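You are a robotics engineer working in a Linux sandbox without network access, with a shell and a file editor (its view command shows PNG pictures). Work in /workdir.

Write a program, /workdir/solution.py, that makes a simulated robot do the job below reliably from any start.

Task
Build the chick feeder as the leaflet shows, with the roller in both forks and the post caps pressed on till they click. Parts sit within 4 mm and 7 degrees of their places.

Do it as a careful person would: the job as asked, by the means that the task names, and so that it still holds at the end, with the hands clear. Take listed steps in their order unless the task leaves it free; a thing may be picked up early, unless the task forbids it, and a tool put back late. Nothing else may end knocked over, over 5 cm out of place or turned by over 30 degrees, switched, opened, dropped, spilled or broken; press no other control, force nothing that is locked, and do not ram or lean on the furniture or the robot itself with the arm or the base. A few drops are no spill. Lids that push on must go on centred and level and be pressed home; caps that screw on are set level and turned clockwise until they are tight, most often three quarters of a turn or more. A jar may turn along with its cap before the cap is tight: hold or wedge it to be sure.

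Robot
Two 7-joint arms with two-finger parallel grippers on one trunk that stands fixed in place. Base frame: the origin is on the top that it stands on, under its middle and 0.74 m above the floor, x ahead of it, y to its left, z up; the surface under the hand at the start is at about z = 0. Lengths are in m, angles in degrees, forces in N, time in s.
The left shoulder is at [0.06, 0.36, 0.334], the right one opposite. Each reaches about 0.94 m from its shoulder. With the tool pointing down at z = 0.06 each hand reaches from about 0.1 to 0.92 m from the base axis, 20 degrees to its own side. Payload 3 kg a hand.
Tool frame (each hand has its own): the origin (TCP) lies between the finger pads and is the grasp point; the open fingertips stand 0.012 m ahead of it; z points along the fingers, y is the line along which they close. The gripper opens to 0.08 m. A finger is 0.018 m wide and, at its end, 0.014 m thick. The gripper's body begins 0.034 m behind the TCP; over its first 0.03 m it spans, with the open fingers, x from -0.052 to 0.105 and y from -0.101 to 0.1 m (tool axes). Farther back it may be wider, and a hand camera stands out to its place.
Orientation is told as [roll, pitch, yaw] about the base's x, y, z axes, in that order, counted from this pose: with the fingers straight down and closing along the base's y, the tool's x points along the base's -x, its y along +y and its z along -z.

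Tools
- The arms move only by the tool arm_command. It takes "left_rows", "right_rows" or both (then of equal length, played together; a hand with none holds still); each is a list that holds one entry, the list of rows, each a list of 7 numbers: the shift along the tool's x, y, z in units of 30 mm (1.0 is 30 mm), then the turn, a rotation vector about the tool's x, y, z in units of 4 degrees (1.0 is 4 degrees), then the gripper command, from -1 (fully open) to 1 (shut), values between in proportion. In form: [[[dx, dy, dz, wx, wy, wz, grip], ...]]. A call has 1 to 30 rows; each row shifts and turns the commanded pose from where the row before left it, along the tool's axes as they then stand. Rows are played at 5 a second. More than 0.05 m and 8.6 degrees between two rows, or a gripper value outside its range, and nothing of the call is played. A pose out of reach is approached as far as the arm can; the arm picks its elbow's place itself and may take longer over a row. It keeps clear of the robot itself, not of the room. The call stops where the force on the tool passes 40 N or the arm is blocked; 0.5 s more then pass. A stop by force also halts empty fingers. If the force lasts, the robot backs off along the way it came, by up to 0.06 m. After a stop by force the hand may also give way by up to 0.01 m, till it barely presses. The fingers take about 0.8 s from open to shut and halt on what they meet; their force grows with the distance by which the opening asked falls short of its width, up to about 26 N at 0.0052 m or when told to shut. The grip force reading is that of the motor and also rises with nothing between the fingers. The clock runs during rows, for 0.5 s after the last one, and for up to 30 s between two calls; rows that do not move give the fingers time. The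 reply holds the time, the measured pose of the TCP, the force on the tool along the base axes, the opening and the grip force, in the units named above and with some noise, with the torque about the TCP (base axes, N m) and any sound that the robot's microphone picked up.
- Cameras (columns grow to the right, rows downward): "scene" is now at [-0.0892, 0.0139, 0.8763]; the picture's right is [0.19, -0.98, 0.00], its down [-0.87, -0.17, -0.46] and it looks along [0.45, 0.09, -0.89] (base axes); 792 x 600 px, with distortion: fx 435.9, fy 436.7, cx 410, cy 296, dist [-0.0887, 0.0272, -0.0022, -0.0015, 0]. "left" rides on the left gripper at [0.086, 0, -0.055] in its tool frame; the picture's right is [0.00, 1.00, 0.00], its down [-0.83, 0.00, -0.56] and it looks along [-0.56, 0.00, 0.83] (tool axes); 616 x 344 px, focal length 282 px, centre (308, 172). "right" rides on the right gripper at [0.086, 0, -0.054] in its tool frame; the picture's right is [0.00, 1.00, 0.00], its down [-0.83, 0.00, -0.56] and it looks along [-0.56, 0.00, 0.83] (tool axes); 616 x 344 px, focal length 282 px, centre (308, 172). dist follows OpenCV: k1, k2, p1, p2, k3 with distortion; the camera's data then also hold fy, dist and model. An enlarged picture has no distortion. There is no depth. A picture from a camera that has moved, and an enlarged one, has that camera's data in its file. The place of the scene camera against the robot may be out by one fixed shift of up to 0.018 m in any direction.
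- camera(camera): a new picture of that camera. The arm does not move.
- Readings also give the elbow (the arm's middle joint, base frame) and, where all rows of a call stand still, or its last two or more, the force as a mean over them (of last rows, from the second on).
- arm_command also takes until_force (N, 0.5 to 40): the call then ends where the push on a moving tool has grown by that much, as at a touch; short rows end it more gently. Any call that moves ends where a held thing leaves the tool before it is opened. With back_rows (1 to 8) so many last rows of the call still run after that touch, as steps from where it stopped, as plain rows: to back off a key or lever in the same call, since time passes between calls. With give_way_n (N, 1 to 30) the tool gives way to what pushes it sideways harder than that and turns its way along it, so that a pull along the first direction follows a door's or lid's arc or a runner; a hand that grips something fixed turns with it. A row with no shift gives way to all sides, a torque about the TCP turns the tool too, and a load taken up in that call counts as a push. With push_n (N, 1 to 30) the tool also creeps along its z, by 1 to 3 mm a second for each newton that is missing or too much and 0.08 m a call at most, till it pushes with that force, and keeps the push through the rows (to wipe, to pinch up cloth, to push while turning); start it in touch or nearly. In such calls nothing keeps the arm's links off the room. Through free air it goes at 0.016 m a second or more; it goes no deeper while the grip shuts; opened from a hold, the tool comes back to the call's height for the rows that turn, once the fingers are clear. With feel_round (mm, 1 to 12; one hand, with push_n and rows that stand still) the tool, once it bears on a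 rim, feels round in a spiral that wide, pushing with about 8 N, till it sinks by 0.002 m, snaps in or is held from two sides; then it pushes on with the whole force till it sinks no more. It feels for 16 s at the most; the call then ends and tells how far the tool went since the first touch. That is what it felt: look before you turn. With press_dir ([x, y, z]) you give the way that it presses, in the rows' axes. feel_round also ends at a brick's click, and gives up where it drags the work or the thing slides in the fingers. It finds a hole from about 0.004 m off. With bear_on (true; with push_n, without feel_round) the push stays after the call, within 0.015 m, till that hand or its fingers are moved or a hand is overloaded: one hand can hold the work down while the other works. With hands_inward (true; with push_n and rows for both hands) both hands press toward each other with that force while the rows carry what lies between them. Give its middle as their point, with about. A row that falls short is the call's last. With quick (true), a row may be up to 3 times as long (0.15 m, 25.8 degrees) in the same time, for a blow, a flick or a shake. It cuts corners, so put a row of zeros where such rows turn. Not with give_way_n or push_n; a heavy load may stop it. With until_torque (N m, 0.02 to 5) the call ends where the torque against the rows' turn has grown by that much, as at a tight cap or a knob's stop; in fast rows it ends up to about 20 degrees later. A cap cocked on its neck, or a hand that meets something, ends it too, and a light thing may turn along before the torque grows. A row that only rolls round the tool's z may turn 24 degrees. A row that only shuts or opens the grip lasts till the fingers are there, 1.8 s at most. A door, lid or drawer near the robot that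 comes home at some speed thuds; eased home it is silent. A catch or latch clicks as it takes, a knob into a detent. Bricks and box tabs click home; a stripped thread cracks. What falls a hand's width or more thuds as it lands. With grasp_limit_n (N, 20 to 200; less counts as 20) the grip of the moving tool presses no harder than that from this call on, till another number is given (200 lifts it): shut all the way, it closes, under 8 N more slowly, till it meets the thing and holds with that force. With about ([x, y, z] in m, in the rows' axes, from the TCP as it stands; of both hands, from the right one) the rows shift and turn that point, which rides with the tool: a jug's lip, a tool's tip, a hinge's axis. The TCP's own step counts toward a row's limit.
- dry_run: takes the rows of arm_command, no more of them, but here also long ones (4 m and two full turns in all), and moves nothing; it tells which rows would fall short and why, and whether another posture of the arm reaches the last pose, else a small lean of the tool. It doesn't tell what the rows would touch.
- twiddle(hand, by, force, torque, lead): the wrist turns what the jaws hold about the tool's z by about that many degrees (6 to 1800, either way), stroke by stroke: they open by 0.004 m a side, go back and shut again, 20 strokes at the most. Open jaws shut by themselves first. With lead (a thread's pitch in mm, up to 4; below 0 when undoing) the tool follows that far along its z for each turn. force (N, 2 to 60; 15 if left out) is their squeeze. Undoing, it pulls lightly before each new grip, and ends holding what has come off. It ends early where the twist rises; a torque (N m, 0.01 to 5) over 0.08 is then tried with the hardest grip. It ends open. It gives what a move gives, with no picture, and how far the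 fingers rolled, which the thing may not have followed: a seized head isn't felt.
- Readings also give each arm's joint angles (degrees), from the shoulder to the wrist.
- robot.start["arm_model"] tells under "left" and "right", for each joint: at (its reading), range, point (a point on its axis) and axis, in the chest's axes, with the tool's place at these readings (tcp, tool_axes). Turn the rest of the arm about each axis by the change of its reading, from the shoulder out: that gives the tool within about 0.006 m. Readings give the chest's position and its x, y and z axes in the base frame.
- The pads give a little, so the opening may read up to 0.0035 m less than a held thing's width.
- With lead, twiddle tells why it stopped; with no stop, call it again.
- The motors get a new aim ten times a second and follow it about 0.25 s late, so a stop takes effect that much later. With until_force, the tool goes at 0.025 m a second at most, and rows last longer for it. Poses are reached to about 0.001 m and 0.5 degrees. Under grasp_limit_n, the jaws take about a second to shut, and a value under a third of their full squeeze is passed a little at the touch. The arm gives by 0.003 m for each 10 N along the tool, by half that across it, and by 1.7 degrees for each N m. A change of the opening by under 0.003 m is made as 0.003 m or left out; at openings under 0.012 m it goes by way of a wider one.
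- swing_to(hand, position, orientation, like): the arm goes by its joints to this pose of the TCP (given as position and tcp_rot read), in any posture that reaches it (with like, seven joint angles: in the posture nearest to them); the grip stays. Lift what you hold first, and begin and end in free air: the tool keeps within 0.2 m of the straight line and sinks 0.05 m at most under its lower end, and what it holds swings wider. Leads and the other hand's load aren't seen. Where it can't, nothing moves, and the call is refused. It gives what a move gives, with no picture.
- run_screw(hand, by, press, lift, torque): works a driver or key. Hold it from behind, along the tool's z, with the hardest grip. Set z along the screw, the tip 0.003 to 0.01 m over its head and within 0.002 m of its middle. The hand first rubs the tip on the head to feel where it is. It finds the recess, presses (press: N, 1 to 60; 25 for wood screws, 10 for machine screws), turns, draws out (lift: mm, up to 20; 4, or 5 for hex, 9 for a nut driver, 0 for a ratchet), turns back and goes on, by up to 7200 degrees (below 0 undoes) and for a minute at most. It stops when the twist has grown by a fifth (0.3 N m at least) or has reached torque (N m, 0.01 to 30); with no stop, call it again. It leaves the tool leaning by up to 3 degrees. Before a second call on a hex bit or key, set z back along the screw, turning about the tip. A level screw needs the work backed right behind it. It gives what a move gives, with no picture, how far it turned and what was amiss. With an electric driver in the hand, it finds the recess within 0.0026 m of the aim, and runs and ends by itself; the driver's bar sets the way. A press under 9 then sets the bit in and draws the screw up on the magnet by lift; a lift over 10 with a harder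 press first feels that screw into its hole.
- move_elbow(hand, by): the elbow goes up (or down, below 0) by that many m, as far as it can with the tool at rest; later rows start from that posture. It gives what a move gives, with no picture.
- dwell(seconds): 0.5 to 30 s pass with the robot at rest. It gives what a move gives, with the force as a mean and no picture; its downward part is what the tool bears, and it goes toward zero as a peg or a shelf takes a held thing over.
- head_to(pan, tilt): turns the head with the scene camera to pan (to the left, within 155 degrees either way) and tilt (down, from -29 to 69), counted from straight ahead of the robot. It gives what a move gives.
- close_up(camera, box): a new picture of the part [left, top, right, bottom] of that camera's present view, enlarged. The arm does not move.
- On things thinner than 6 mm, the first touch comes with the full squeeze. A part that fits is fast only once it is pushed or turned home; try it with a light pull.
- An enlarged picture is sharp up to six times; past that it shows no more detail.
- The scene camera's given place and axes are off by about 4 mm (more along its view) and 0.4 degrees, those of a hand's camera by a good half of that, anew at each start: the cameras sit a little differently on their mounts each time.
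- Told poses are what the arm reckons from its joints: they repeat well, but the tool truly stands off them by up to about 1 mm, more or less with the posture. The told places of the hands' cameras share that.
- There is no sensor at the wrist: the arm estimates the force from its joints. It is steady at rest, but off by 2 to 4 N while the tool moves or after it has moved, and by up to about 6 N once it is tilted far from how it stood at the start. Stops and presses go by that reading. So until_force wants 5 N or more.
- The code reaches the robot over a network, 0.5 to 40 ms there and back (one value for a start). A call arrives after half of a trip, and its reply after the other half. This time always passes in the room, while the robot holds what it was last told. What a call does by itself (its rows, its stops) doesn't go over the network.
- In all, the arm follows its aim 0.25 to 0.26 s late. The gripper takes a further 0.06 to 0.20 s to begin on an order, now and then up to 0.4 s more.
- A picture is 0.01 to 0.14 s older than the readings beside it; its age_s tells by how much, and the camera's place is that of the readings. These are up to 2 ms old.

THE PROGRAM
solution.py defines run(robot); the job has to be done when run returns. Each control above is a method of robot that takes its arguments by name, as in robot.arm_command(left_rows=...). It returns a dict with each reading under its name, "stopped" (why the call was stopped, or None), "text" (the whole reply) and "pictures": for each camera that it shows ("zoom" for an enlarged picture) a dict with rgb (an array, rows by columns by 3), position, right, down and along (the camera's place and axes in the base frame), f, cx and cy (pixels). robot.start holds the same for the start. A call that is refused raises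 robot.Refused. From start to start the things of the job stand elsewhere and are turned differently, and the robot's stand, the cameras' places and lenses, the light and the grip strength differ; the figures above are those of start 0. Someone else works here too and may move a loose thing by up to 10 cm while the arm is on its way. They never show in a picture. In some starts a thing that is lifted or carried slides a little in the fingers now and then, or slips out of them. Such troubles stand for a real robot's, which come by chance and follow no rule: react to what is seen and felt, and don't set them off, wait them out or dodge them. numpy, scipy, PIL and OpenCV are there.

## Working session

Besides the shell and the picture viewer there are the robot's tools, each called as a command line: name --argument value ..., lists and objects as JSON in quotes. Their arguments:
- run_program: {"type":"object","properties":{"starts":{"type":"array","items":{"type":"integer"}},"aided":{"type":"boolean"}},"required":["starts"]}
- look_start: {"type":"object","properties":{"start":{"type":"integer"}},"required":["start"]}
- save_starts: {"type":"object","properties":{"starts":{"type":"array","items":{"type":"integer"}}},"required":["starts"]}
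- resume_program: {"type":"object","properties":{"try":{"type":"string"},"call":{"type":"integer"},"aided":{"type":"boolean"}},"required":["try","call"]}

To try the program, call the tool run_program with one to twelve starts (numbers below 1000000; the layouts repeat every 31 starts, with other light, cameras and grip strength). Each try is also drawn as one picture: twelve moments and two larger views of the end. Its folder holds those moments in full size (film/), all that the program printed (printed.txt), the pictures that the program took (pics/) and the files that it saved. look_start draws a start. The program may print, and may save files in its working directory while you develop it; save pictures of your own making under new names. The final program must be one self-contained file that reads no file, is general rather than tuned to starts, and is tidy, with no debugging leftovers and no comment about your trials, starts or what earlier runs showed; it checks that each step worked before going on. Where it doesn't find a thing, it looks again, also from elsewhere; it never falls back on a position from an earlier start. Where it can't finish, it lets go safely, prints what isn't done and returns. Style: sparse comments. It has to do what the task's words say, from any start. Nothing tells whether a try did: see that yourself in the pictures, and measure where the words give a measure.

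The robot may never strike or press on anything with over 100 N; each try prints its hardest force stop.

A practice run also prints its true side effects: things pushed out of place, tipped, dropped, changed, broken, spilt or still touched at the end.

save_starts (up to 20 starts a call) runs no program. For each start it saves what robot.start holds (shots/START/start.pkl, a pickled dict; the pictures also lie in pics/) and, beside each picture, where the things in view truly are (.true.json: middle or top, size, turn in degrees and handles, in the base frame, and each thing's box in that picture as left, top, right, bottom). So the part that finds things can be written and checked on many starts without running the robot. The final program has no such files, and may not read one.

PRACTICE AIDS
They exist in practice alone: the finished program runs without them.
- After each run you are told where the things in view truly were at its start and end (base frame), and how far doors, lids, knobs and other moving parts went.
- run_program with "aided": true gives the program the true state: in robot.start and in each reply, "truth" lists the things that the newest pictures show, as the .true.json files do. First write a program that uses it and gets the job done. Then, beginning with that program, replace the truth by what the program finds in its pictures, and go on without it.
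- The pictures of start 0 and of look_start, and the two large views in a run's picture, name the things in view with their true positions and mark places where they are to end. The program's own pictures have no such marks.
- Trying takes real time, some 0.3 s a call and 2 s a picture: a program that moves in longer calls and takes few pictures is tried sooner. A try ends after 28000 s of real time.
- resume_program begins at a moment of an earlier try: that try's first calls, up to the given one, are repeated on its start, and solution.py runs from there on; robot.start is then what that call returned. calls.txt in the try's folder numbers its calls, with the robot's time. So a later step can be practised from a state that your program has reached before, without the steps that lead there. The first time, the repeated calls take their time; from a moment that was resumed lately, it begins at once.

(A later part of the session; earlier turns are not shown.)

```bash
cd /workdir && cat src/g_plan.py
```

```text
# ---------------------------------------------------------------- the room and the ways through it

JIG = Shape("jig", [box(186, 76, (-38, -25))])
STAND = Shape("stand", [box((0, 195), 210, (0, 4))])
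UNSEEN = Shape("unseen", [box(2000, 2000, (-200, 0))])
RACKS = {HOOP: Shape("rack", [box(18, 55, (0, 20))]), DIVIDER: Shape("rack", [box(21, 34, (0, 17))]),
         POST: Shape("rack", [box(28, 28, (0, 26))])}


def grounded(shape, T):
    return raised(T, -lowest([(shape, T)]))


def laid(shape, T, top):
    """The thing at T, turned the shortest way until that axis of it points up, and put on the table."""
    return grounded(shape, shape.turned(T, Rotation.align_vectors([T[2, :3]], [top])[0].as_matrix()))


def off_table(T, width):
    """The tool's pose, raised as far as the hand needs to be clear of the table."""
    return raised(T, max(0.0, 2 * MM - lowest(hand_at(T, width))))


class Part:
    """A part at T. Rest is the height at which it stands level, or None where it lies anyhow, as its views show."""

    def __init__(self, shape, T, rest):
        self.shape, self.T, self.rest = shape, T, rest
        self.built = self.held = self.handy = False
        self.failed, self.views = [], []
        self.settle()

    def settle(self):
        """Takes out of the measured pose what the way that the part rests rules out."""
        shape, T = self.shape, self.T
        self.level = self.rest is not None or shape is ROLLER
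        if self.level:
            lean = -np.arcsin(T[2, 0]) / DEG * (shape is HOOP or self.rest is None)
            self.T = shift(*T[:2, 3], T[2, 3] if self.rest is None else self.rest) @ spin(y=lean, z=heading_of(T))
        elif shape not in RACKS or not self.upright:
            flat = laid(shape, T, self.top)
            if np.abs(carry(flat - T, shape.corners)).max() < 3 * MM:
                self.T, self.level = flat, True

    def doubt(self, mm):
        return (resting_doubt if self.level else tumbled_doubt)(self.shape, self.T, mm)

    def distrust(self, hand, grasp):
        """What a grasp costs for being like those that have failed."""
        alike = [np.linalg.norm(old.T[:3, 3] - grasp.T[:3, 3]) < 12 * MM and abs(old.T[:3, 1] @ grasp.T[:3, 1]) > 0.9
                 for _, old in self.failed]
        return sum(alike) + 1.5 * self.failed.count((hand, grasp)) + 0.7 * sum(old is hand for old, _ in self.failed)

    @property
    def upright(self):
        return self.T[2, 2] > 0.8

    @property
    def top(self):
        return max([*np.eye(3), *-np.eye(3)], key=lambda axis: self.T[2, :3] @ axis)

    @property
    def middle(self):
        return carry(self.T, self.shape.middle)


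class Room:
    """What stands where."""

    def __init__(self, trunk, low, high):
        self.low, self.high = low, high
        (_, right), (far, left) = low / MM, high / MM
        beyond = [box((far + 10, far + 400), 2000, 1500), box(2000, (right - 400, right - 60), 1500),
                  box(2000, (left + 150, left + 900), (0, 290))]
        self.bounds = trunk + [(HEAD, np.eye(4)), (Shape("walls", beyond), np.eye(4))]
        self.fixed, self.parts, self.base = [], [], None
        self.to_come = []  # parts imagined in their places, when planning ahead

    def on_table(self, points):
        return ((points[:, :2] > self.low) & (points[:, :2] < self.high)).all(1)

    def put_base(self, T):
        for part in self.parts:
            if part.built:
                part.T = T @ inverse(self.base) @ part.T
        self.base = T

    def things(self, *without):
        gone = [shape for shape, _ in self.to_come]
        parts = [(p.shape, p.T) for p in self.parts if not p.held and p not in without and p.shape not in gone]
        return self.fixed + [(BASE, self.base), (JIG, self.base)] + parts + self.to_come

    def beside_base(self):
        return [thing for thing in self.things() if thing[0] not in (BASE, JIG)]

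    def solids(self, *without):
        return Solids(self.bounds + self.things(*without))

    def loose(self, shape):
        return [p for p in self.parts if p.shape is shape and not p.built and not p.held]


class Grasp:
    """A way to take a part: T is the tool's pose in the part's frame before the jaws shut, shut the pose after.

    A grasp that is askew or aside lets the jaws turn or push the part into line; far askew, they may hold its corners.
    """

    def __init__(self, point, heading, width, cost, tilt=0, along=0, aside=0, askew=0, frame=np.eye(4)):
        self.width, self.pushes = width * MM, bool(aside or askew)
        self.cost = cost + (tilt / 14) ** 2 + abs(aside) / 5 + (askew / 18) ** 2
        cornered = abs(askew) > 30
        self.fine = self.cost < 7 and not cornered  # good enough to put the part in with
        rise = 12 * np.cos(tilt * DEG) + 9 * abs(np.sin(tilt * DEG)) - 12
        centre = frame @ shift(*np.array(point) * MM + UP * rise * MM) @ spin(z=heading)
        lean = spin(y=tilt) @ POINTING_DOWN
        self.shut = centre @ shift(x=along * MM) @ lean
        self.T = centre @ spin(z=askew) @ shift(along * MM, aside * MM) @ lean
        across_jaws = width * (np.cos(askew * DEG) + abs(np.sin(askew * DEG)))
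        self.opening = min((across_jaws + 18 + 2 * abs(aside)) * MM, OPEN)
        self.outcomes = [(self.width, self.shut)] + [((across_jaws - 1.5) * MM, self.T @ shift(y=-aside * MM))] * cornered


def grasps(point, heading, width, cost=0.0, tilts=(15, 30, 45), alongs=(), asides=(), askews=(), lean=15):
    def both(values):
        return [0] + [s * v for v in values for s in (-1, 1)]

    return [Grasp(point, heading + side, width, cost + abs(along) / lean, tilt, along, aside, askew)
            for side, tilt, along, aside, askew in itertools.product((0, 180), *map(both, (tilts, alongs, asides, askews)))]


def pinches(shape, spots, axes):
    return [(spot, np.eye(3)[axis], float(2 * shape.half[axis] / MM)) for spot in spots for axis in axes]


GRASPS = {
    TROUGH: grasps((0, 0, 26), 0, 56, alongs=(35, 70, 100)),
    DIVIDER: grasps((0, 0, 52), 90, 5),
    HOOP: grasps((0, 0, 93.7), 90, 5, tilts=(15, 30)),
    POST: grasps((0, 0, 133), 0, 26, tilts=(15, 30)) + grasps((0, 0, 133), 90, 26, 0.5, tilts=(15, 30)),
    ROLLER: grasps((0, 0, 3), 0, 26, alongs=(30, 60, 90, 120), asides=(20,)) + [
        grasp for end in (-147, 147) for grasp in grasps((end, 0, 2), 0, 6, 12.0)],
    CAP: [grasp for heading in (0, 90) for grasp in grasps(
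        (0, 0, 15), heading, 34, tilts=(15, 30, 45, 60), alongs=(13,), asides=(12,), askews=(20, 38), lean=2)],
}
PINCHES = {  # for parts that have fallen: a point, the line of the jaws or else of the wire, the width in mm
    TROUGH: pinches(TROUGH, grid(across(80, 5), 0, 20), (1,)) + pinches(TROUGH, grid(across(80, 5), (-21, 21), 20), (2,)),
    DIVIDER: pinches(DIVIDER, grid(0, 0, (10, 20, 38, 48)), (0, 1)) + pinches(DIVIDER, grid(0, (-15, 0, 15), 29), (0, 2)),
    HOOP: [(spot, unit(b - a), 5) for a, b, _ in HOOP.rods for spot in along(a, b, 24 * MM)],
    POST: pinches(POST, grid(0, 0, (10, 30, 50, 72, 95)), (0, 1)),
    ROLLER: [],
    CAP: pinches(CAP, grid(0, 0, (7, 13)), (0, 1)),
}
HOVER = 0.085
MEETING = (0.35, -0.12, 0.26), (0.55, 0.12, 0.36)  # the space in which a part changes hands
Plan = namedtuple("Plan", "cost part hand grasp seat then", defaults=[None])


class Planner:
    """Chooses postures and ways that keep an arm, its hand and its load clear of everything."""

    def __init__(self, rig, room):
        self.rig, self.room = rig, room

    def hand_gap(self, T, width, solids):
        """How far the hand is from coming too near to anything; below zero it is."""
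        fingers, body = hand_at(T, width)[:2], hand_at(T, width)[2:]
        if lowest(fingers + body) < 1.5 * MM or Solids(fingers).gap(solids) < 0.8 * MM:
            return -1.0
        return Solids(body).gap(solids) - 5 * MM

    def arm_gaps(self, hand, q, solids, other, tool=None):
        """At each posture, the arm's clearance from the room and from the other arm; with tool, also of these balls on it."""
        arm = hand.arm
        tools, balls = arm.place(q)
        own, own_radii = beads(hand_at(np.eye(4), OPEN / 2)) if tool is None else tool
        own = own @ tools[:, :3, :3].transpose(0, 2, 1) + tools[:, None, :3, 3]
        moving = np.concatenate([balls[:, arm.trunk:], own], 1)
        radii = np.r_[arm.radius[arm.trunk:], own_radii]
        count = len(radii) if tool else len(arm.radius) - arm.trunk
        room = solids.distance(moving[:, :count].reshape(-1, 3)).reshape(len(q), -1)
        gap = (np.minimum(room, moving[:, :count, 2]) - radii[:count]).min(1)
        fore = arm.wrist - arm.trunk
        between = np.linalg.norm(moving[:, fore:, None] - balls[:, None, :arm.trunk], axis=3)
        gap = np.minimum(gap, (between - radii[fore:, None] - arm.radius[:arm.trunk]).min((1, 2)) - 0.03)
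        between = cdist(moving.reshape(-1, 3), other[0]) - other[1]
        return np.array([gap, (between.min(1).reshape(len(q), -1) - radii).min(1) - 0.03])

    def parked_body(self, hand):
        idle = copy.copy(hand)
        (idle.T, idle.q), idle.part = hand.park, None
        return idle.body()

    def surroundings(self, other):
        """The solids and the balls to keep clear of. The other hand may be approached if it holds out a part."""
        if not other.part:
            return self.room.solids(), other.body()
        offered = hand_at(other.T, other.width) + [(other.part.shape, other.part.T)]
        balls = other.arm.place(other.q[None])[1][0], other.arm.radius
        return Solids(self.room.bounds + self.room.things() + offered), balls

    def reach(self, hand, poses, width, solids, other, give=0.0):
        """The cost and the first posture of going through the poses, or None. Give narrows the margins."""
        gaps, arm, most = [], hand.arm, 9 + give / MM
        for T in poses[::-1]:
            gaps.append(self.hand_gap(T, width, solids))
            if gaps[-1] < -give:
                return None
        options = arm.postures(poses[-1])
        if not len(options):
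            return None
        options = options[np.argsort(arm.strain(options))]
        options = options[np.sort(np.unique(np.rint(options[:, :6] / 10), axis=0, return_index=True)[1])[:40]]
        room = self.arm_gaps(hand, options, solids, other)
        costs = arm.strain(options) + 20 * np.maximum(0, 0.05 - room.min(0)) + 300 * np.maximum(0, 0.022 - room[1])
        costs[room.min(0) < 5 * MM - give] = np.inf
        for _ in range(3):
            q, cost = options[costs.argmin()], costs.min()
            costs[np.abs(options - q).max(1) < 25] = np.inf
            for T in poses[-2::-1]:
                q = arm.follow(q, T) if cost < most else None
                if q is None or self.arm_gaps(hand, q[None], solids, other).min() < 5 * MM - give:
                    break
                cost = max(cost, arm.strain(q[None])[0])
            else:
                if cost < most:
                    return cost + 80 * max(0, 0.015 - min(gaps)), q
        return None

    def approach(self, hand, T, width, solids, other, height=HOVER, give=0.0, lengthwise=False):
        """The cost, the direction and the first posture of the best way in to T, or None."""
        leaning, rolled = T[2, 2] > -0.99 and height == HOVER, abs(T[2, 1]) > 0.15
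        for way in [-T[:3, 2]] if lengthwise or rolled else [UP] + [-T[:3, 2], unit(-T[:3, 2] * (2, 2, 1))] * bool(leaning):
            found = self.reach(hand, [raised(T, h, way) for h in np.linspace(height, 0, 4)], width, solids, other, give)
            if found:
                return found[0], way, found[1]
        return None

    def plan(self, part, seats, height, fine=True):
        """The best hand, grasp, way in, posture and seat for taking the part to one of the seats, or None."""
        around, there = self.room.solids(), self.room.solids(part)
        others = {hand: self.parked_body(self.rig.other(hand)) for hand in self.rig.hands}
        best, known = None, {}
        cradled = Solids([(part.shape, part.T)]).gap(Solids(self.room.fixed)) < 5 * MM
        options = [(grasp.cost + part.distrust(hand, grasp), grasp, hand)
                   for grasp, hand in itertools.product(GRASPS[part.shape], self.rig.hands)
                   if part.upright and (grasp.fine or not fine) and not (cradled and grasp.pushes)]
        for least, grasp, hand in sorted(options, key=lambda option: option[0]):
            if best and least + 0.4 > best.cost:
                break
            pick = self.approach(hand, part.T @ grasp.T, grasp.opening, around, others[hand])
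            for seat in seats if pick else ():
                T = seat @ grasp.shut
                key = (hand, grasp.width, *np.round(T, 3).ravel())
                if key not in known:
                    known[key] = self.approach(hand, T, grasp.width + 12 * MM, there, others[hand], height)
                if known[key]:
                    travel = np.abs(np.r_[known[key][2] - pick[2], pick[2] - hand.q]).sum() / 1500
                    cost = least + pick[0] + known[key][0] + travel
                    if not best or cost < best.cost:
                        best = Plan(cost, part, hand, grasp, seat)
        return best

    def deepest(self, part, solids):
        """Grasps of a part that lies anyhow, each as deep as there is room for."""
        for spot, line, width in PINCHES[part.shape]:
            line = part.T[:3, :3] @ line
            y = unit(np.cross(UP, line)) if part.shape is HOOP else line
            x = unit(np.cross(y, UP))
            frame = inverse(part.T) @ pose(carry(part.T, spot), np.column_stack([x, y, np.cross(x, y)]))
            askews = (0, -25, 25) if abs(y[2]) < 0.1 and width > 20 else (0,) * int(abs(y[2]) < 0.6)
            for heading, tilt, askew in itertools.product((0, 180), range(-60, 61, 15), askews):
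                options = (Grasp((0, 0, up), heading, width, up / 4, tilt, askew=askew, frame=frame)
                           for up in (0, 3, 6, 8, 10, 11.2, 12))
                yield from itertools.islice((g for g in options if self.hand_gap(part.T @ g.T, g.opening, solids) > 0), 1)

    def pickups(self, part):
        """Plans for picking up a fallen part anyhow, the best first."""
        around, found = self.room.solids(), []
        for hand, grasp in itertools.product(self.rig.hands, self.deepest(part, around)):
            way = self.approach(hand, part.T @ grasp.T, grasp.opening, around, self.parked_body(self.rig.other(hand)))
            found += [Plan(way[0] + grasp.cost + part.distrust(hand, grasp), part, hand, grasp, None)] if way else []
        return sorted(found, key=lambda plan: plan.cost)

    def meeting(self, giver, grasp):
        """The cost, the pose and the posture in which the giver best holds out its part to be taken by that grasp."""
        taker, noise, found = self.rig.other(giver), np.random.default_rng(0), []
        solids, parked, side = self.room.solids(giver.part), self.parked_body(taker), np.sign(giver.arm.point[0, 1])
        turns = Rotation.from_quat(noise.normal(size=(2000, 4))).as_matrix()
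        handy = turns[..., 2] @ (0.3, -side, -0.7) + turns @ (giver.hold @ grasp.T)[:3, 2] @ (0.3, side, -0.7)
        posed = copy.copy(giver)
        posed.part = copy.copy(giver.part)
        for rotation in turns[np.argsort(-handy)[:50]]:
            posed.T = pose(noise.uniform(*MEETING), rotation)
            offer = self.reach(giver, [posed.T @ shift(z=-back) for back in (0, 0.03, 0.06)], giver.width, solids, parked)
            if offer and len(found) < 6:
                posed.q, posed.part.T = offer[1], posed.T @ giver.hold
                take = self.approach(taker, posed.part.T @ grasp.T, grasp.opening, *self.surroundings(posed), lengthwise=True)
                if take:
                    found.append((offer[0] + take[0], posed.T, posed.q))
        return min(found, key=lambda option: option[0], default=None)

    def relay(self, part, seats, height):
        """A plan in which one hand picks up a fallen part and the other takes it over to put it in, or None."""
        if part.rest is not None:
            return None
        there, givings, takings, found = self.room.solids(part), self.pickups(part), {}, []
        for hand, grasp, seat in itertools.product(self.rig.hands, GRASPS[part.shape], seats):
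            if givings and grasp.cost < 5 and not grasp.pushes:
                way = self.approach(hand, seat @ grasp.shut, grasp.width + 12 * MM, there,
                                    self.parked_body(self.rig.other(hand)), height)
                takings.setdefault((hand, grasp), []).extend([Plan(way[0] + grasp.cost, part, hand, grasp, seat)] if way else [])
        pairs = [(giving, min(plans, key=lambda plan: plan.cost)) for giving in givings for (hand, _), plans in takings.items()
                 if plans and hand is not giving.hand]
        tried = 0
        for giving, taking in sorted(pairs, key=lambda pair: pair[0].cost + pair[1].cost):
            if tried == 12 or len(found) == 4:
                break
            gap = min(Solids(hand_at(a.shut @ shift(z=-back), a.width + 18 * MM)).gap(Solids(hand_at(b.shut, b.width)))
                      for a, b in itertools.permutations((giving.grasp, taking.grasp)) for back in (0, 0.015, 0.04))
            if gap > 9 * MM:
                tried += 1
                giver = copy.copy(giving.hand)
                giver.part, giver.hold, giver.width = part, inverse(giving.grasp.shut), giving.grasp.width
                meeting = self.meeting(giver, taking.grasp)
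                if meeting:
                    cost = giving.cost + taking.cost + meeting[0] + 100 * max(0, 0.02 - gap)
                    found.append(giving._replace(cost=cost, then=taking))
        return min((plan for plan in found if plan.cost < 7), key=lambda plan: plan.cost, default=None)

    def plan_ahead(self, part, seats, height, to_come):
        self.room.to_come = to_come
        plan = self.plan(part, seats, height)
        self.room.to_come = []
        return plan

    def open_spots(self, part, rest):
        """The part's pose rest, shifted and turned to places on the open table, the nearest first."""
        solids, options, given = self.room.solids(part), [], []
        spots = grid(np.arange(150, 720, 40), np.arange(-640, 641, 40), 0)
        spots = spots[self.room.on_table(spots + (0.1, 0.1, 0)) & self.room.on_table(spots - (0.1, 0.1, 0))]
        for turned in range(0, 360, 30):
            T = spin(z=turned) @ shift(*-carry(rest, part.shape.middle)[:2]) @ rest
            points = carry(raised(T, 0.02), LOOKS[part.shape].core[::3])
            room = solids.distance((spots[:, None] + points).reshape(-1, 3)).reshape(len(spots), -1).min(1)
            costs = np.linalg.norm(spots - part.middle, axis=1) + 8 * np.maximum(0, 0.09 - room)
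            options += [(costs[i], shift(*spots[i]) @ T) for i in np.flatnonzero(room > 0.04)]
        for _, T in sorted(options, key=lambda option: option[0]):
            if all(apart(T, other)[0] > 0.07 for other in given):
                given.append(T)
                yield T

    def free_spots(self, part, seats, height, to_come=()):
        """Poses on the open table from which the part can well be taken to its seats."""
        was, found = part.T, []
        if part.shape in RACKS:
            return found
        for part.T in list(itertools.islice(self.open_spots(part, laid(part.shape, was, UP)), 25)):
            plan = len(found) < 3 and self.plan_ahead(part, seats, height, list(to_come))
            found += [part.T] * bool(plan and plan.cost < 2.5)
        part.T = was
        return [T @ twin for T in found for twin in part.shape.twins if twin[2, 2] > 0]

    def rescue(self, part):
        """A plan that takes a fallen part to the open table and lays it there, the right way up if it can stand so."""
        shape, there, pickups = part.shape, self.room.solids(part), self.pickups(part)
        on_edge = shape.half > 2 * shape.half.min()
        for top in sorted([*np.eye(3), *-np.eye(3)], key=lambda axis: 9 * abs(on_edge @ axis) - 2 * axis[2] - part.T[2, :3] @ axis):
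            rest = laid(shape, part.T, top)
            drops = [(-lowest(hand_at(rest @ plan.grasp.shut, plan.grasp.opening)) / MM, plan) for plan in pickups]
            fitting = sorted((pair for pair in drops if pair[0] < 10), key=lambda pair: max(pair[0], 0) / 3 + pair[1].cost)
            spots = list(itertools.islice(self.open_spots(part, rest), 6))
            for (_, plan), spot, turned in itertools.product(fitting[:6], spots, range(0, 360, 45)):
                spot = shape.turned(spot, turn(top * turned * DEG))
                width, other = plan.grasp.width + 12 * MM, self.parked_body(self.rig.other(plan.hand))
                way = self.approach(plan.hand, off_table(spot @ plan.grasp.shut, width), width, there, other, 0.04)
                if way and way[0] < 2 and Solids([(shape, spot)]).gap(there) > 0.04:
                    return plan._replace(seat=spot)
        return None

    def vantages(self, hands, points, distance, headings, slant):
        """Hands, poses and postures from which a camera sees the points, from about that far and that way."""
        miss = np.random.default_rng(0).normal(size=(1200, 6)) * np.linspace(0, 1.5, 1200)[:, None]
        heading = np.resize(headings, len(miss)) + 20 * miss[:, 0]
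        sights = Rotation.from_euler("yz", np.column_stack([12 * miss[:, 1] - slant, heading]), degrees=True).apply(-UP)
        eyes = points.mean(0) - sights * distance * np.exp(0.2 * miss[:, 2:3])
        turns = np.column_stack([15 * miss[:, 3], 20 * miss[:, 4] + 0.7 * (34 - slant), heading + 40 * miss[:, 5]])
        options = []
        for eye, angles, cost in zip(eyes, turns, (miss ** 2) @ (1, 1, 1, 0.4, 0.2, 0.2)):
            T = shift(*eye) @ spin(*angles) @ POINTING_DOWN @ shift(*-CAMERA[:3, 3])
            seen = carry(inverse(T @ CAMERA), points)
            flat = seen[:, :2] / np.maximum(seen[:, 2:], MM)
            if (np.abs(flat) < (0.95, 0.55)).all():
                options.append((cost + 6 * (flat.mean(0) ** 2).sum(), eye, T))
        options.sort(key=lambda option: option[0])
        rooms = {hand: Solids(self.room.bounds + self.room.things() + self.rig.other(hand).blocks()) for hand in hands}
        others, found = {hand: self.rig.other(hand).body() for hand in hands}, []
        for (cost, eye, T), hand in itertools.product(options, hands):
            while found and found[0][0] < cost + 1.5:
                yield found.pop(0)[1:]
            hidden = rooms[hand].hide(eye, points) | Solids(hand_at(T, hand.width, boom=False)).hide(eye, points)
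            if hidden.mean() < 0.45 and self.hand_gap(T, hand.width, rooms[hand]) > 0.015:
                reached = self.reach(hand, [T], hand.width, rooms[hand], others[hand])
                if reached:
                    cost += 4 * hidden.mean() + reached[0] + np.abs(reached[1] - hand.q).sum() / 500
                    found = sorted(found + [(cost, hand, T, reached[1])], key=lambda option: option[0])
        yield from (option[1:] for option in found)

    def routes(self, hand, goal, refused=()):
        """Lists of postures that lead to the goal posture by swings that touch nothing, plain ones first."""
        arm, other, ends = hand.arm, self.rig.other(hand).body(), np.array([hand.q, goal])
        tool, poses = beads(hand_at(np.eye(4), hand.width) + hand.load()), arm.place(ends)[0]
        low = min((carry(T, tool[0])[:, 2] - tool[1]).min() for T in poses)
        floor = UNSEEN, shift(z=np.clip(low - 0.06, 0, 0.13))  # things may have been moved, so no way dips without need
        solids = Solids(self.room.bounds + self.room.things() + [floor])
        gaps = self.arm_gaps(hand, ends, solids, other, tool).min(0)
        lean = max(30 if hand.part else 80, 10 + np.arccos(np.clip(-poses[:, 2, 2], -1, 1)).max() / DEG)

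        def clear(a, b):
            if any(np.abs(np.array([a, b]) - leg).max() < 20 for leg in refused):
                return False
            path = np.linspace(a, b, int(np.abs(b - a).max() / 2.5) + 4)
            for some in (path[::-5], path):
                tools = arm.place(some)[0]
                away = np.linalg.norm(tools[:, None, :3, 3] - poses[:, :3, 3], axis=2)
                need = np.minimum(0.03, (gaps - 3 * MM + 0.08 * away).min(1))
                if (tools[:, 2, 2] > -np.cos(lean * DEG)).any() or (self.arm_gaps(hand, some, solids, other, tool) < need).any():
                    return False
            return True

        def exits(q):
            found = [q]
            for way in (UP, unit((1, 0, 1)), unit((1, np.sign(arm.point[0, 1]), 1))):
                rung, T = q, arm.place(q[None])[0][0]
                for _ in range(6 if way is UP else 3):
                    T = raised(T, 0.06, way)
                    rung = arm.follow(rung, T) if T[2, 3] < 0.56 else None
                    if rung is None or not clear(q, rung):
                        break
                    found.append(rung)
            return found

        def shortened(path):
            reached = next(i for i in range(len(path) - 1, 0, -1) if i == 1 or clear(path[0], path[i]))
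            return [path[reached]] + (shortened(path[reached:]) if reached < len(path) - 1 else [])

        if clear(hand.q, goal):
            yield [goal]
        outs, ins = exits(hand.q), exits(goal)
        for i, j in sorted(itertools.product(range(len(outs)), range(len(ins))), key=lambda p: (sum(p), max(p)))[1:60]:
            if clear(outs[i], ins[j]):
                yield [outs[i]] * (i > 0) + [ins[j]] * (j > 0) + [goal]
        trees = [[[end[0]]] + [[end[0], q] for q in end[1:]] for end in (outs, ins)]  # each branch from its root on
        noise, weights = np.random.default_rng(0), np.array([1, 1, 0.8, 0.8, 0.4, 0.4, 0.2])
        for turn_of in range(1200):
            grown, met = trees[turn_of % 2], trees[1 - turn_of % 2]
            aim = noise.normal(grown[noise.integers(len(grown))][-1] + noise.random() * (ends[1 - turn_of % 2] - ends[turn_of % 2]) / 2,
                               noise.uniform(4, 20) / weights ** 0.5)
            branch = min(grown, key=lambda b: np.linalg.norm((b[-1] - aim) * weights))
            if arm.slack(aim).min() > 4 and clear(branch[-1], aim):
                grown.append(branch + [aim])
                nearest = min(met, key=lambda b: np.linalg.norm((b[-1] - aim) * weights))
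                if clear(aim, nearest[-1]):
                    yield shortened((grown[-1] + nearest[::-1])[::1 - 2 * (turn_of % 2)])
```

```bash
cd /workdir && grep -v "stops so far" runs/062_start223/log.txt | sed -n 225,420p | cut -c1-200 | grep -v "^  #" 
```

```text
  !! Trouble the post cannot be made out in the fingers
  watch 0 t=770
  let go, spring 0.0
  REVIEWED t=787 pic 169 [('post', '[375 180 3]'), ('post', '[375 107 2]'), ('roller', '[342 35 15]'), ('cap', '[590 -600 0]'), ('cap', '[382 -344 56]')] missing []
#513 t=787 PICK post left cost 0.8 tool [0.0 0.0 133.0][0.0 -0.0 180.0] part [375.0 180.0 3.0][0.0 0.0 88.9]
  sight pic 169 0.65 0.64 [0.01 -0.20 -0.14][-0.07 -0.02 1.11] err[-0.0 -0.1 -0.6] tilt 0
  sight pic 170 0.61 0.61 [0.08 0.02 -0.39][0.08 -0.05 0.32] err[-0.0 -0.2 -1.0] tilt 0
  sight pic 171 0.69 0.62 [-0.01 0.06 -0.12][0.09 0.00 -0.14] err[-0.0 -0.2 -1.2] tilt 0
  held [25.7] hold vs nominal [0.25 0.16 0.36][-0.07 -0.10 -0.20]
  measure pic 172 sup [0.70 0.55] [67 67 67] dhold [-0.26 -0.45 -0.04][-0.21 0.07 0.25] vs seat [0.26 -0.03 68.85][-0.01 -0.09 0.52] dbase [-0.28 0.00 -0.00] err[-0.1 0.0 -1.0] tilt 0
  measure pic 174 sup [0.71 0.54] [68 68 68] dhold [0.24 -0.17 -0.02][-0.06 -0.07 0.19] vs seat [-0.15 -0.75 41.40][-0.17 -0.17 0.19] dbase [0.19 -0.18 0.02] err[0.7 -0.7 -0.4] tilt 0
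  lower ->41.4 (entry 24) True
  enter 0 False 3.7
  measure pic 176 sup [0.68 0.61] [66 66 65] dhold [-1.95 0.33 0.33][0.08 0.82 -0.22] vs seat [-15.78 4.76 28.74][-10.48 12.47 -0.32] dbase [0.16 0.30 0.01] err[-0.1 -0.0 -1.0] tilt 17
  watch 1 t=848
  measure pic 178 sup [0.68 0.62 0.57] [63 63 63] dhold [-0.49 0.27 0.35][-0.00 0.22 -0.08] vs seat [-16.80 4.96 28.38][-10.39 12.79 -0.27] dbase [-0.13 -0.05 0.01] err[0.1 -0.0 -0.4] tilt 17
  lower ->24.1 (entry 24) True
  enter 1 False 0.4
  watch 0 t=862
  measure pic 183 sup [0.37 0.39] [37 39 39 39 38 38 34 35] dhold [-0.64 -1.70 -0.32][-0.65 0.42 -0.05] vs seat [-9.14 -3.66 29.00][0.12 3.52 -0.34] dbase [0.24 0.24 -0.03] err[3.5 -2.7 -1.0] tilt 7
  measure pic 183 sup [0.37 0.39] [37 39 39 39 38 38 34 35] dhold [-0.64 -1.70 -0.32][-0.65 0.42 -0.05] vs seat [-9.14 -3.66 29.00][0.12 3.52 -0.34] dbase [0.24 0.24 -0.03] err[3.5 -2.7 -1.0] tilt 7
  watch 0 t=868
  !! Trouble the post cannot be made out in the fingers
  watch 1 t=885
  !! Blocked the post met something on its way down
  let go, spring 0.0
  REVIEWED t=914 pic 196 [('post', '[431 282 1]'), ('post', '[375 107 2]'), ('roller', '[342 35 15]'), ('cap', '[590 -600 0]'), ('cap', '[382 -344 56]')] missing []
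#609 t=914 PICK post left cost 0.5 tool [0.0 0.0 133.0][0.0 -0.0 0.0] part [431.2 281.8 0.5][1.5 0.8 -59.3]
  sight pic 196 0.70 0.63 [-6.23 3.24 -0.56][-2.01 0.77 -0.46] err[-0.2 -0.3 -0.5] tilt 0
  sight pic 197 0.72 0.63 [0.08 0.14 -0.72][0.20 0.08 0.26] err[-0.0 -0.4 -1.3] tilt 0
  sight pic 198 0.73 0.66 [0.09 -0.08 -0.13][0.02 0.00 0.03] err[0.1 -0.5 -1.4] tilt 0
  held [25.7] hold vs nominal [-0.43 -0.49 -0.31][0.21 -0.10 -0.21]
  measure pic 199 sup [0.71 0.56] [68 69 69] dhold [0.42 0.57 0.42][0.21 -0.15 0.33] vs seat [0.27 -0.22 70.06][0.11 -0.04 0.40] dbase [0.06 0.24 -0.01] err[0.0 -0.4 0.2] tilt 0
  measure pic 201 sup [0.69 0.43] [67 67 67] dhold [-0.38 0.61 -0.10][0.28 0.12 0.00] vs seat [-0.06 0.64 28.05][0.40 0.08 0.03] dbase [0.12 -0.06 0.00] err[-0.1 0.0 -0.8] tilt 0
  lower ->17.2 (entry 24) False
  enter 0 True -6.8
  lower ->-0.4 (entry 24) False
  measure pic 203 sup [0.75 0.00] [75 75 76] dhold [0.28 -0.09 -0.24][0.05 -0.13 0.05] vs seat [0.15 -0.38 -0.53][0.14 -0.05 0.12] dbase [0.04 0.04 -0.04] err[-0.1 -0.6 -0.4] tilt 0
  let go, spring 2.4
  BUILT post 0.69 [-0.07 -0.27 -0.77][0.03 -0.07 -0.05] err[-0.4 -0.4 -1.6] tilt 0
#642 t=955 PICK post right cost 0.9 tool [0.0 0.0 133.0][0.0 -0.0 90.0] part [374.5 107.1 2.2][-0.1 0.3 -89.7]
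  sight pic 206 0.35 0.25 [0.66 1.44 -0.11][-0.32 -0.08 13.72] err[0.2 23.5 -4.5] tilt 22
  sight pic 207 0.28 0.25 [-0.01 0.39 -0.04][0.06 -0.00 0.41] err[0.2 23.8 -4.5] tilt 22
  !! Moved the post has been moved
  RETRIEVE post pic 216 [375.1 108.9 2.2][0.0 0.0 -75.6] 0.002153470891198828
  tumbled 2 0.93 [392.0 69.5 4.3][-17.9 -1.8 15.2] err[9.0 5.4 -5.7] tilt 22
  tumbled 3 0.73 [378.3 64.2 7.3][-18.7 4.0 15.3] err[1.8 2.8 -3.2] tilt 22
  tumbled 4 0.67 [377.3 62.1 8.1][-19.7 4.8 15.5] err[1.3 2.3 -2.9] tilt 22
  fallen post pic 218 views 4 0.66 [0.59 0.67 0.69 0.71] [376.0 58.4 11.3][-0.7 21.5 89.5] err[0.4 0.0 -0.3] tilt 22 cpu 4.1
  REVIEWED t=1002 pic 219 [('roller', '[342 35 15]'), ('cap', '[590 -600 0]'), ('cap', '[382 -344 56]'), ('post', '[376 58 11]')] missing []
#671 t=1002 PICK post right cost 2.1 tool [0.0 0.0 133.0][0.0 -0.0 0.0] part [376.0 58.4 11.3][-0.7 21.5 89.5]
  sight pic 219 0.63 0.67 [-0.40 -0.10 0.19][-0.11 0.33 0.38] err[0.2 0.0 -0.2] tilt 22
  sight pic 220 0.64 0.67 [-0.03 0.06 0.21][-0.04 -0.03 -0.21] err[0.2 0.1 0.0] tilt 22
  sight pic 221 0.63 0.64 [-0.41 0.01 -0.98][-0.33 0.18 0.30] err[-0.1 0.5 -1.1] tilt 22
  held [25.4] hold vs nominal [-0.44 -0.06 0.23][0.03 -0.09 0.04]
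  measure pic 222 sup [0.61 0.66] [62 62 62 62 61 62 45 34] dhold [-0.47 0.04 -0.07][-0.10 0.19 -0.08] vs seat [-0.62 -1.08 69.31][-0.20 0.26 -0.06] dbase [0.19 0.66 0.06] err[-0.1 0.8 -1.5] tilt 0
  measure pic 224 sup [0.67 0.50] [64 64 65] dhold [-0.01 -0.57 0.02][-0.31 -0.00 0.04] vs seat [-0.50 -0.48 28.31][-0.22 -0.04 -0.01] dbase [0.13 -0.27 0.01] err[0.8 1.1 -1.5] tilt 1
  lower ->18.3 (entry 24) False
  enter 0 True -5.7
  lower ->-1.0 (entry 24) False
  measure pic 226 sup [0.67 0.95] [67 67 67] dhold [-0.17 0.38 -0.06][0.01 0.05 -0.05] vs seat [0.13 0.07 -1.06][-0.11 0.11 -0.07] dbase [-0.09 0.26 0.01] err[0.5 0.8 -1.8] tilt 1
  let go, spring 1.9
  BUILT post 0.69 [-0.04 -0.05 -0.67][-0.35 0.01 0.31] err[0.2 1.0 -1.4] tilt 0
#703 t=1048 PICK roller right cost 2.8 tool [0.0 0.0 4.9][0.0 15.0 180.0] part [341.6 35.3 15.0][0.0 0.0 -0.0]
  sight pic 230 0.92 0.63 [-0.61 -0.80 2.05][-0.00 -0.21 0.01] err[1.0 0.5 0.0] tilt 0
  sight pic 232 0.93 0.58 [-0.28 0.08 0.44][0.01 0.08 0.06] err[0.8 0.6 0.5] tilt 0
  sight pic 234 0.90 0.58 [-0.14 0.02 0.30][0.01 -0.02 0.01] err[0.6 0.6 0.8] tilt 0
  held [25.1] hold vs nominal [0.38 -0.01 0.10][0.13 -0.15 -0.05]
  measure pic 235 sup [0.58 0.63] [40 62 63] dhold [-0.16 -1.18 -4.17][-0.88 0.00 -0.05] vs seat [1.34 -0.07 133.74][-0.73 -0.01 0.13] dbase [-0.90 -1.39 -0.04] err[0.5 -1.9 -0.6] tilt 0
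  measure pic 237 sup [0.81 0.76] [77 78 78] dhold [0.03 1.23 0.34][0.63 -0.02 -0.18] vs seat [-0.63 -0.04 40.16][0.70 0.07 -0.10] dbase [1.09 1.03 -0.00] err[-0.3 -0.8 -0.2] tilt 1
  lower ->30.7 (entry 36) False
  enter 0 True -5.3
  lower ->-0.0 (entry 36) False
  measure pic 239 sup [0.75 0.70] [72 74 74] dhold [0.01 0.12 0.44][-0.14 0.01 0.08] vs seat [0.67 0.75 0.41][-0.24 -0.02 -0.00] dbase [0.23 0.11 -0.01] err[0.2 0.1 0.1] tilt 0
  let go, spring 4.6
  BUILT roller 0.83 [0.54 -0.00 0.27][0.01 -0.00 0.02] err[0.1 -1.7 -0.1] tilt 0
  relay None cpu 1.0
FETCH cap [381.5 -344.4 55.6][180.0 -1.7 13.9]
  rescue None None cpu 3.2
  fetched False [381.5 -344.4 55.6][180.0 -1.7 13.9]
#740 t=1090 PICK cap right cost 1.4 tool [0.0 0.0 16.9][0.0 15.0 180.0] part [590.1 -599.9 0.0][-0.2 0.0 -146.7]
  !! Moved the cap has been moved
  REVIEWED t=1105 pic 250 [('cap', '[382 -344 56]'), ('cap', '[584 -592 0]')] missing []
  relay None cpu 1.3
FETCH cap [381.5 -344.4 55.6][180.0 -1.7 13.9]
  rescue None None cpu 3.3
  fetched False [381.5 -344.4 55.6][180.0 -1.7 13.9]
#755 t=1105 PICK cap right cost 1.5 tool [0.0 0.0 16.9][0.0 -15.0 0.0] part [583.7 -591.5 0.0][0.0 0.0 121.5]
  sight pic 250 0.63 0.53 [0.98 0.29 -0.28][-0.12 -0.09 -0.63] err[-0.3 -0.2 -0.3] tilt 0
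  sight pic 251 0.72 0.59 [-0.00 0.01 0.16][-0.08 -0.08 -0.34] err[-0.3 -0.2 -0.1] tilt 0
  sight pic 252 0.75 0.60 [-0.12 0.13 -0.13][0.00 -0.00 0.04] err[-0.4 -0.1 -0.3] tilt 0
  held [33.0] hold vs nominal [-0.46 -0.04 -0.16][0.19 0.16 0.17]
  measure pic 253 sup [0.83 0.78] [81 81 81] dhold [0.44 0.01 0.27][0.05 -0.10 0.03] vs seat [0.26 -0.12 54.50][0.05 -0.03 0.42] dbase [-0.33 -0.19 0.00] err[0.3 -0.1 -0.2] tilt 0
  measure pic 255 sup [0.84 0.70] [77 77 77] dhold [0.23 -0.03 -0.10][0.03 -0.07 -0.08] vs seat [-0.11 -0.21 11.59][-0.09 -0.25 -0.31] dbase [0.28 0.19 0.04] err[0.5 -0.2 0.2] tilt 0
  lower ->8.1 (entry 8) True
  enter 0 True -3.8
  lower ->1.5 (entry 8) True
  let go, spring 0.0
  BUILT cap 0.88 [0.00 0.00 0.00][0.00 0.00 0.00] err[0.6 -0.0 -0.4] tilt 0
  relay None cpu 1.3
FETCH cap [381.5 -344.4 55.6][180.0 -1.7 13.9]
  rescue None None cpu 3.1
  fetched False [381.5 -344.4 55.6][180.0 -1.7 13.9]
  !! Trouble no cap was found that can be taken
  RETRIEVE cap pic 265 [381.5 -344.4 55.6][180.0 -1.7 13.9] None
  tumbled 2 0.34 [581.7 -280.9 44.3][151.6 30.9 -49.9] err[149.8 71.5 -9.5] tilt 180
  tumbled 3 0.37 [425.1 -361.6 63.2][-78.1 53.1 1.6] err[0.3 -0.7 17.3] tilt 180
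  tumbled 4 0.45 [433.8 -358.8 59.6][142.9 -47.5 135.5] err[7.8 0.7 7.7] tilt 180
  fallen cap pic 267 views 4 0.61 [0.44 0.58 0.68 0.58] [426.5 -352.0 55.5][179.9 0.1 49.1] err[0.5 -0.0 -0.5] tilt 180 cpu 3.5
  REVIEWED t=1194 pic 268 [('cap', '[426 -352 55]')] missing []
  relay None cpu 1.0
FETCH cap [426.5 -352.0 55.5][179.9 0.1 49.1]
  rescue None None cpu 3.0
  fetched False [426.5 -352.0 55.5][179.9 0.1 49.1]
  !! Trouble no cap was found that can be taken
  RETRIEVE cap pic 275 [426.5 -352.0 55.5][179.9 0.1 49.1] None
  tumbled 2 0.28 [589.4 -442.5 32.8][-30.5 -13.4 -109.9] err[168.3 -90.4 -6.6] tilt 180
  tumbled 3 0.36 [423.1 -348.1 59.6][-145.0 5.1 -140.1] err[0.9 0.4 5.2] tilt 180
  tumbled 4 0.45 [428.4 -344.4 47.9][-49.8 -30.4 157.1] err[2.4 0.2 5.9] tilt 180
  fallen cap pic 277 views 4 0.61 [0.49 0.53 0.62 0.65] [426.2 -352.0 55.3][-179.7 0.9 49.1] err[0.0 -0.1 -0.7] tilt 180 cpu 3.4
  REVIEWED t=1246 pic 278 [('cap', '[426 -352 55]')] missing []
  relay None cpu 1.0
FETCH cap [426.2 -352.0 55.3][-179.7 0.9 49.1]
  rescue None None cpu 3.0
  fetched False [426.2 -352.0 55.3][-179.7 0.9 49.1]
  !! Trouble no cap was found that can be taken
  RETRIEVE cap pic 285 [426.2 -352.0 55.3][-179.7 0.9 49.1] None
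  tumbled 2 0.27 [587.7 -442.4 34.8][-27.3 -13.5 -109.7] err[166.2 -90.1 -4.4] tilt 180
  tumbled 3 0.35 [430.6 -357.6 46.6][0.4 41.2 124.1] err[1.4 -0.6 6.4] tilt 180
  tumbled 4 0.47 [434.3 -348.5 49.7][53.4 60.8 -95.7] err[0.7 -0.4 5.3] tilt 180
  fallen cap pic 287 views 4 0.63 [0.51 0.59 0.63 0.65] [425.9 -352.1 54.9][-179.1 1.7 47.4] err[-0.3 -0.2 -1.1] tilt 180 cpu 3.7
  REVIEWED t=1293 pic 288 [('cap', '[426 -352 55]')] missing []
  relay None cpu 1.1
FETCH cap [425.9 -352.1 54.9][-179.1 1.7 47.4]
  rescue None None cpu 2.9
  fetched False [425.9 -352.1 54.9][-179.1 1.7 47.4]
  !! Trouble no cap was found that can be taken
  RETRIEVE cap pic 295 [425.9 -352.1 54.9][-179.1 1.7 47.4] None
  tumbled 2 0.28 [585.7 -440.8 35.0][16.3 -30.2 151.6] err[164.8 -88.6 -4.6] tilt 180
  tumbled 3 0.36 [419.9 -347.6 63.1][-135.3 9.7 -133.3] err[-0.8 0.9 9.8] tilt 180
  tumbled 4 0.46 [425.1 -346.8 45.6][39.8 -17.9 42.2] err[1.4 -0.5 5.2] tilt 180
  fallen cap pic 297 views 4 0.62 [0.58 0.58 0.64 0.63] [426.0 -352.2 55.0][-179.8 1.2 48.5] err[-0.2 -0.3 -1.0] tilt 180 cpu 3.7
  REVIEWED t=1344 pic 298 [('cap', '[426 -352 55]')] missing []
  relay None cpu 1.0
FETCH cap [426.0 -352.2 55.0][-179.8 1.2 48.5]
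  rescue None None cpu 3.0
  fetched False [426.0 -352.2 55.0][-179.8 1.2 48.5]
  !! Trouble no cap was found that can be taken
  RETRIEVE cap pic 305 [426.0 -352.2 55.0][-179.8 1.2 48.5] None
  tumbled 2 0.28 [588.6 -441.7 34.1][-25.7 -13.3 -109.3] err[166.9 -89.2 -5.0] tilt 180
  tumbled 3 0.38 [432.4 -349.0 50.3][-156.7 -50.2 -176.8] err[0.2 -0.9 -2.0] tilt 180
  tumbled 4 0.47 [433.8 -350.2 48.2][-50.1 -58.0 79.9] err[0.1 -1.8 4.3] tilt 180
  fallen cap pic 307 views 4 0.60 [0.63 0.56 0.60 0.61] [425.9 -352.2 55.3][179.8 0.5 48.2] err[-0.1 -0.3 -0.7] tilt 180 cpu 3.6
  REVIEWED t=1393 pic 308 [('cap', '[426 -352 55]')] missing []
  relay None cpu 1.0
FETCH cap [425.9 -352.2 55.3][179.8 0.5 48.2]
  rescue None None cpu 3.0
  fetched False [425.9 -352.2 55.3][179.8 0.5 48.2]
  !! Trouble no cap was found that can be taken
  RETRIEVE cap pic 315 [425.9 -352.2 55.3][179.8 0.5 48.2] None
  tumbled 2 0.29 [595.6 -440.7 50.1][148.2 -14.3 -110.7] err[164.5 -88.8 -4.3] tilt 180
  tumbled 3 0.26 [594.0 -440.7 49.8][142.2 -8.0 -104.6] err[162.4 -88.2 -4.2] tilt 180
  tumbled 4 0.46 [430.4 -359.6 54.8][-173.5 -53.5 87.7] err[3.7 -0.4 2.5] tilt 180
  fallen cap pic 317 views 4 0.61 [0.44 0.65 0.57 0.65] [426.2 -352.2 55.0][-179.5 0.9 48.6] err[0.0 -0.3 -1.0] tilt 180 cpu 3.5
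  REVIEWED t=1442 pic 318 [('cap', '[426 -352 55]')] missing []
  relay None cpu 1.0
FETCH cap [426.2 -352.2 55.0][-179.5 0.9 48.6]
  rescue None None cpu 2.9
  fetched False [426.2 -352.2 55.0][-179.5 0.9 48.6]
  !! Trouble no cap was found that can be taken
  RETRIEVE cap pic 325 [426.2 -352.2 55.0][-179.5 0.9 48.6] None
  tumbled 2 0.29 [595.8 -440.3 50.9][164.9 27.9 -27.5] err[165.1 -88.5 -3.8] tilt 180
  tumbled 3 0.37 [420.1 -347.0 62.2][133.4 -9.8 45.2] err[-0.6 1.1 9.1] tilt 180
  tumbled 4 0.45 [430.1 -357.3 60.0][-140.6 -17.4 43.3] err[1.7 0.2 6.4] tilt 180
  fallen cap pic 327 views 4 0.59 [0.54 0.60 0.59 0.60] [426.1 -352.0 55.1][-179.7 1.1 48.1] err[-0.0 -0.1 -0.9] tilt 180 cpu 3.8
  REVIEWED t=1491 pic 328 [('cap', '[426 -352 55]')] missing []
  relay None cpu 0.9
FETCH cap [426.1 -352.0 55.1][-179.7 1.1 48.1]
  rescue None None cpu 3.0
  fetched False [426.1 -352.0 55.1][-179.7 1.1 48.1]
  !! Trouble no cap was found that can be taken
  RETRIEVE cap pic 335 [426.1 -352.0 55.1][-179.7 1.1 48.1] None
  tumbled 2 0.29 [589.3 -442.1 32.9][14.6 -26.2 153.4] err[167.7 -89.8 -6.3] tilt 180
  tumbled 3 0.36 [422.1 -347.7 59.7][-172.8 -39.1 -51.3] err[0.5 0.6 5.8] tilt 180
  tumbled 4 0.46 [429.7 -359.8 56.6][-165.0 -54.5 78.5] err[2.8 -0.4 4.6] tilt 180
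  fallen cap pic 337 views 4 0.59 [0.54 0.58 0.56 0.63] [426.1 -352.1 55.3][-179.1 1.0 48.3] err[-0.1 -0.1 -0.7] tilt 180 cpu 3.5
  REVIEWED t=1540 pic 338 [('cap', '[426 -352 55]')] missing []
  relay None cpu 1.0
FETCH cap [426.1 -352.1 55.3][-179.1 1.0 48.3]
  rescue None None cpu 3.0
  fetched False [426.1 -352.1 55.3][-179.1 1.0 48.3]
  !! Trouble no cap was found that can be taken
  RETRIEVE cap pic 345 [426.1 -352.1 55.3][-179.1 1.0 48.3] None
  tumbled 2 0.29 [596.2 -440.7 49.5][-164.2 -29.1 152.4] err[165.4 -88.9 -5.0] tilt 180
  tumbled 3 0.35 [422.0 -347.8 59.0][-171.9 -41.3 -49.2] err[0.8 0.5 5.3] tilt 180
  tumbled 4 0.45 [425.8 -358.6 57.1][125.8 -25.4 150.6] err[1.4 0.9 5.3] tilt 180
```

```bash
cd /workdir && for f in runs/0[4-6]*/log.txt; do n=$(grep -v "stops so far" $f | grep -A4 -E "held \[4[0-9]\." | grep -E "held|Dropped|fetched" | cut -c1-90 | tr '\n' '|'); [ -n "$n" ] && echo "$f $n"; done; echo; for f in runs/0[4-6]*/log.txt; do n=$(grep -c "the cap was not gripped well" $f); [ $n -gt 0 ] && echo "$f $n $(grep 'the cap was not gripped well' $f | sed 's/.*jaws are//' | tr '\n' ' ')"; done; echo; for s in 6 37 68 99 130 161 192 223; do ls -d runs/0[3-6]*_start$s 2>/dev/null; done
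```

```text
runs/041_start112/log.txt   held [48.9] hold vs nominal [0.54 -0.03 -1.10][0.22 -0.05 0.28]|  held [49.4] hold vs nominal [-0.63 -0.18 -0.34][0.20 -0.24 -0.20]|
runs/041_start117/log.txt   held [49.3] hold vs nominal [-0.48 0.13 -0.64][-0.14 -0.21 0.14]|
runs/044_start121/log.txt   held [48.6] hold vs nominal [0.13 0.02 -0.55][0.04 0.15 0.13]|
runs/044_start132/log.txt   held [48.8] hold vs nominal [-0.32 -0.02 -0.85][0.14 0.20 0.07]|
runs/045_start113/log.txt   held [49.0] hold vs nominal [0.23 0.04 -2.01][-0.11 0.05 0.13]|  held [49.0] hold vs nominal [0.20 0.01 -0.46][-0.15 0.07 -0.12]|
runs/045_start134/log.txt   held [48.6] hold vs nominal [-0.33 -0.01 -1.05][0.05 0.18 -0.01]|
runs/047_start144/log.txt   held [49.0] hold vs nominal [-0.08 -0.24 -0.45][0.35 -0.11 0.08]|  held [48.7] hold vs nominal [0.17 0.02 -1.38][0.07 0.26 0.09]|
runs/053_start192/log.txt   held [46.3] hold vs nominal [0.69 -0.06 -0.61][-9.68 0.21 -36.73]|
runs/053_start195/log.txt   held [46.0] hold vs nominal [-0.15 -0.06 -0.54][-18.86 0.03 33.08]|  fetched True [230.7 160.2 0.0][0.2 0.0 153.1]|
runs/062_start223/log.txt   held [46.2] hold vs nominal [0.16 0.00 0.29][-9.89 -0.06 36.78]|  #102 t=243 swing r {} [336.5 -357.1 104.0] F [-1.0, -0.2, 0.6] w 0.0 stopped (right hand|  !! Dropped the cap slipped out of the fingers|

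runs/051_start164/log.txt 2   !! Trouble the cap was not gripped well   !! Trouble the cap was not gripped well 
runs/053_start192/log.txt 1  41 mm apart 
runs/062_start223/log.txt 1  41 mm apart 

runs/035_start6
runs/033_start68
runs/044_start130
runs/051_start161
runs/052_start161
runs/053_start192
runs/062_start223
```

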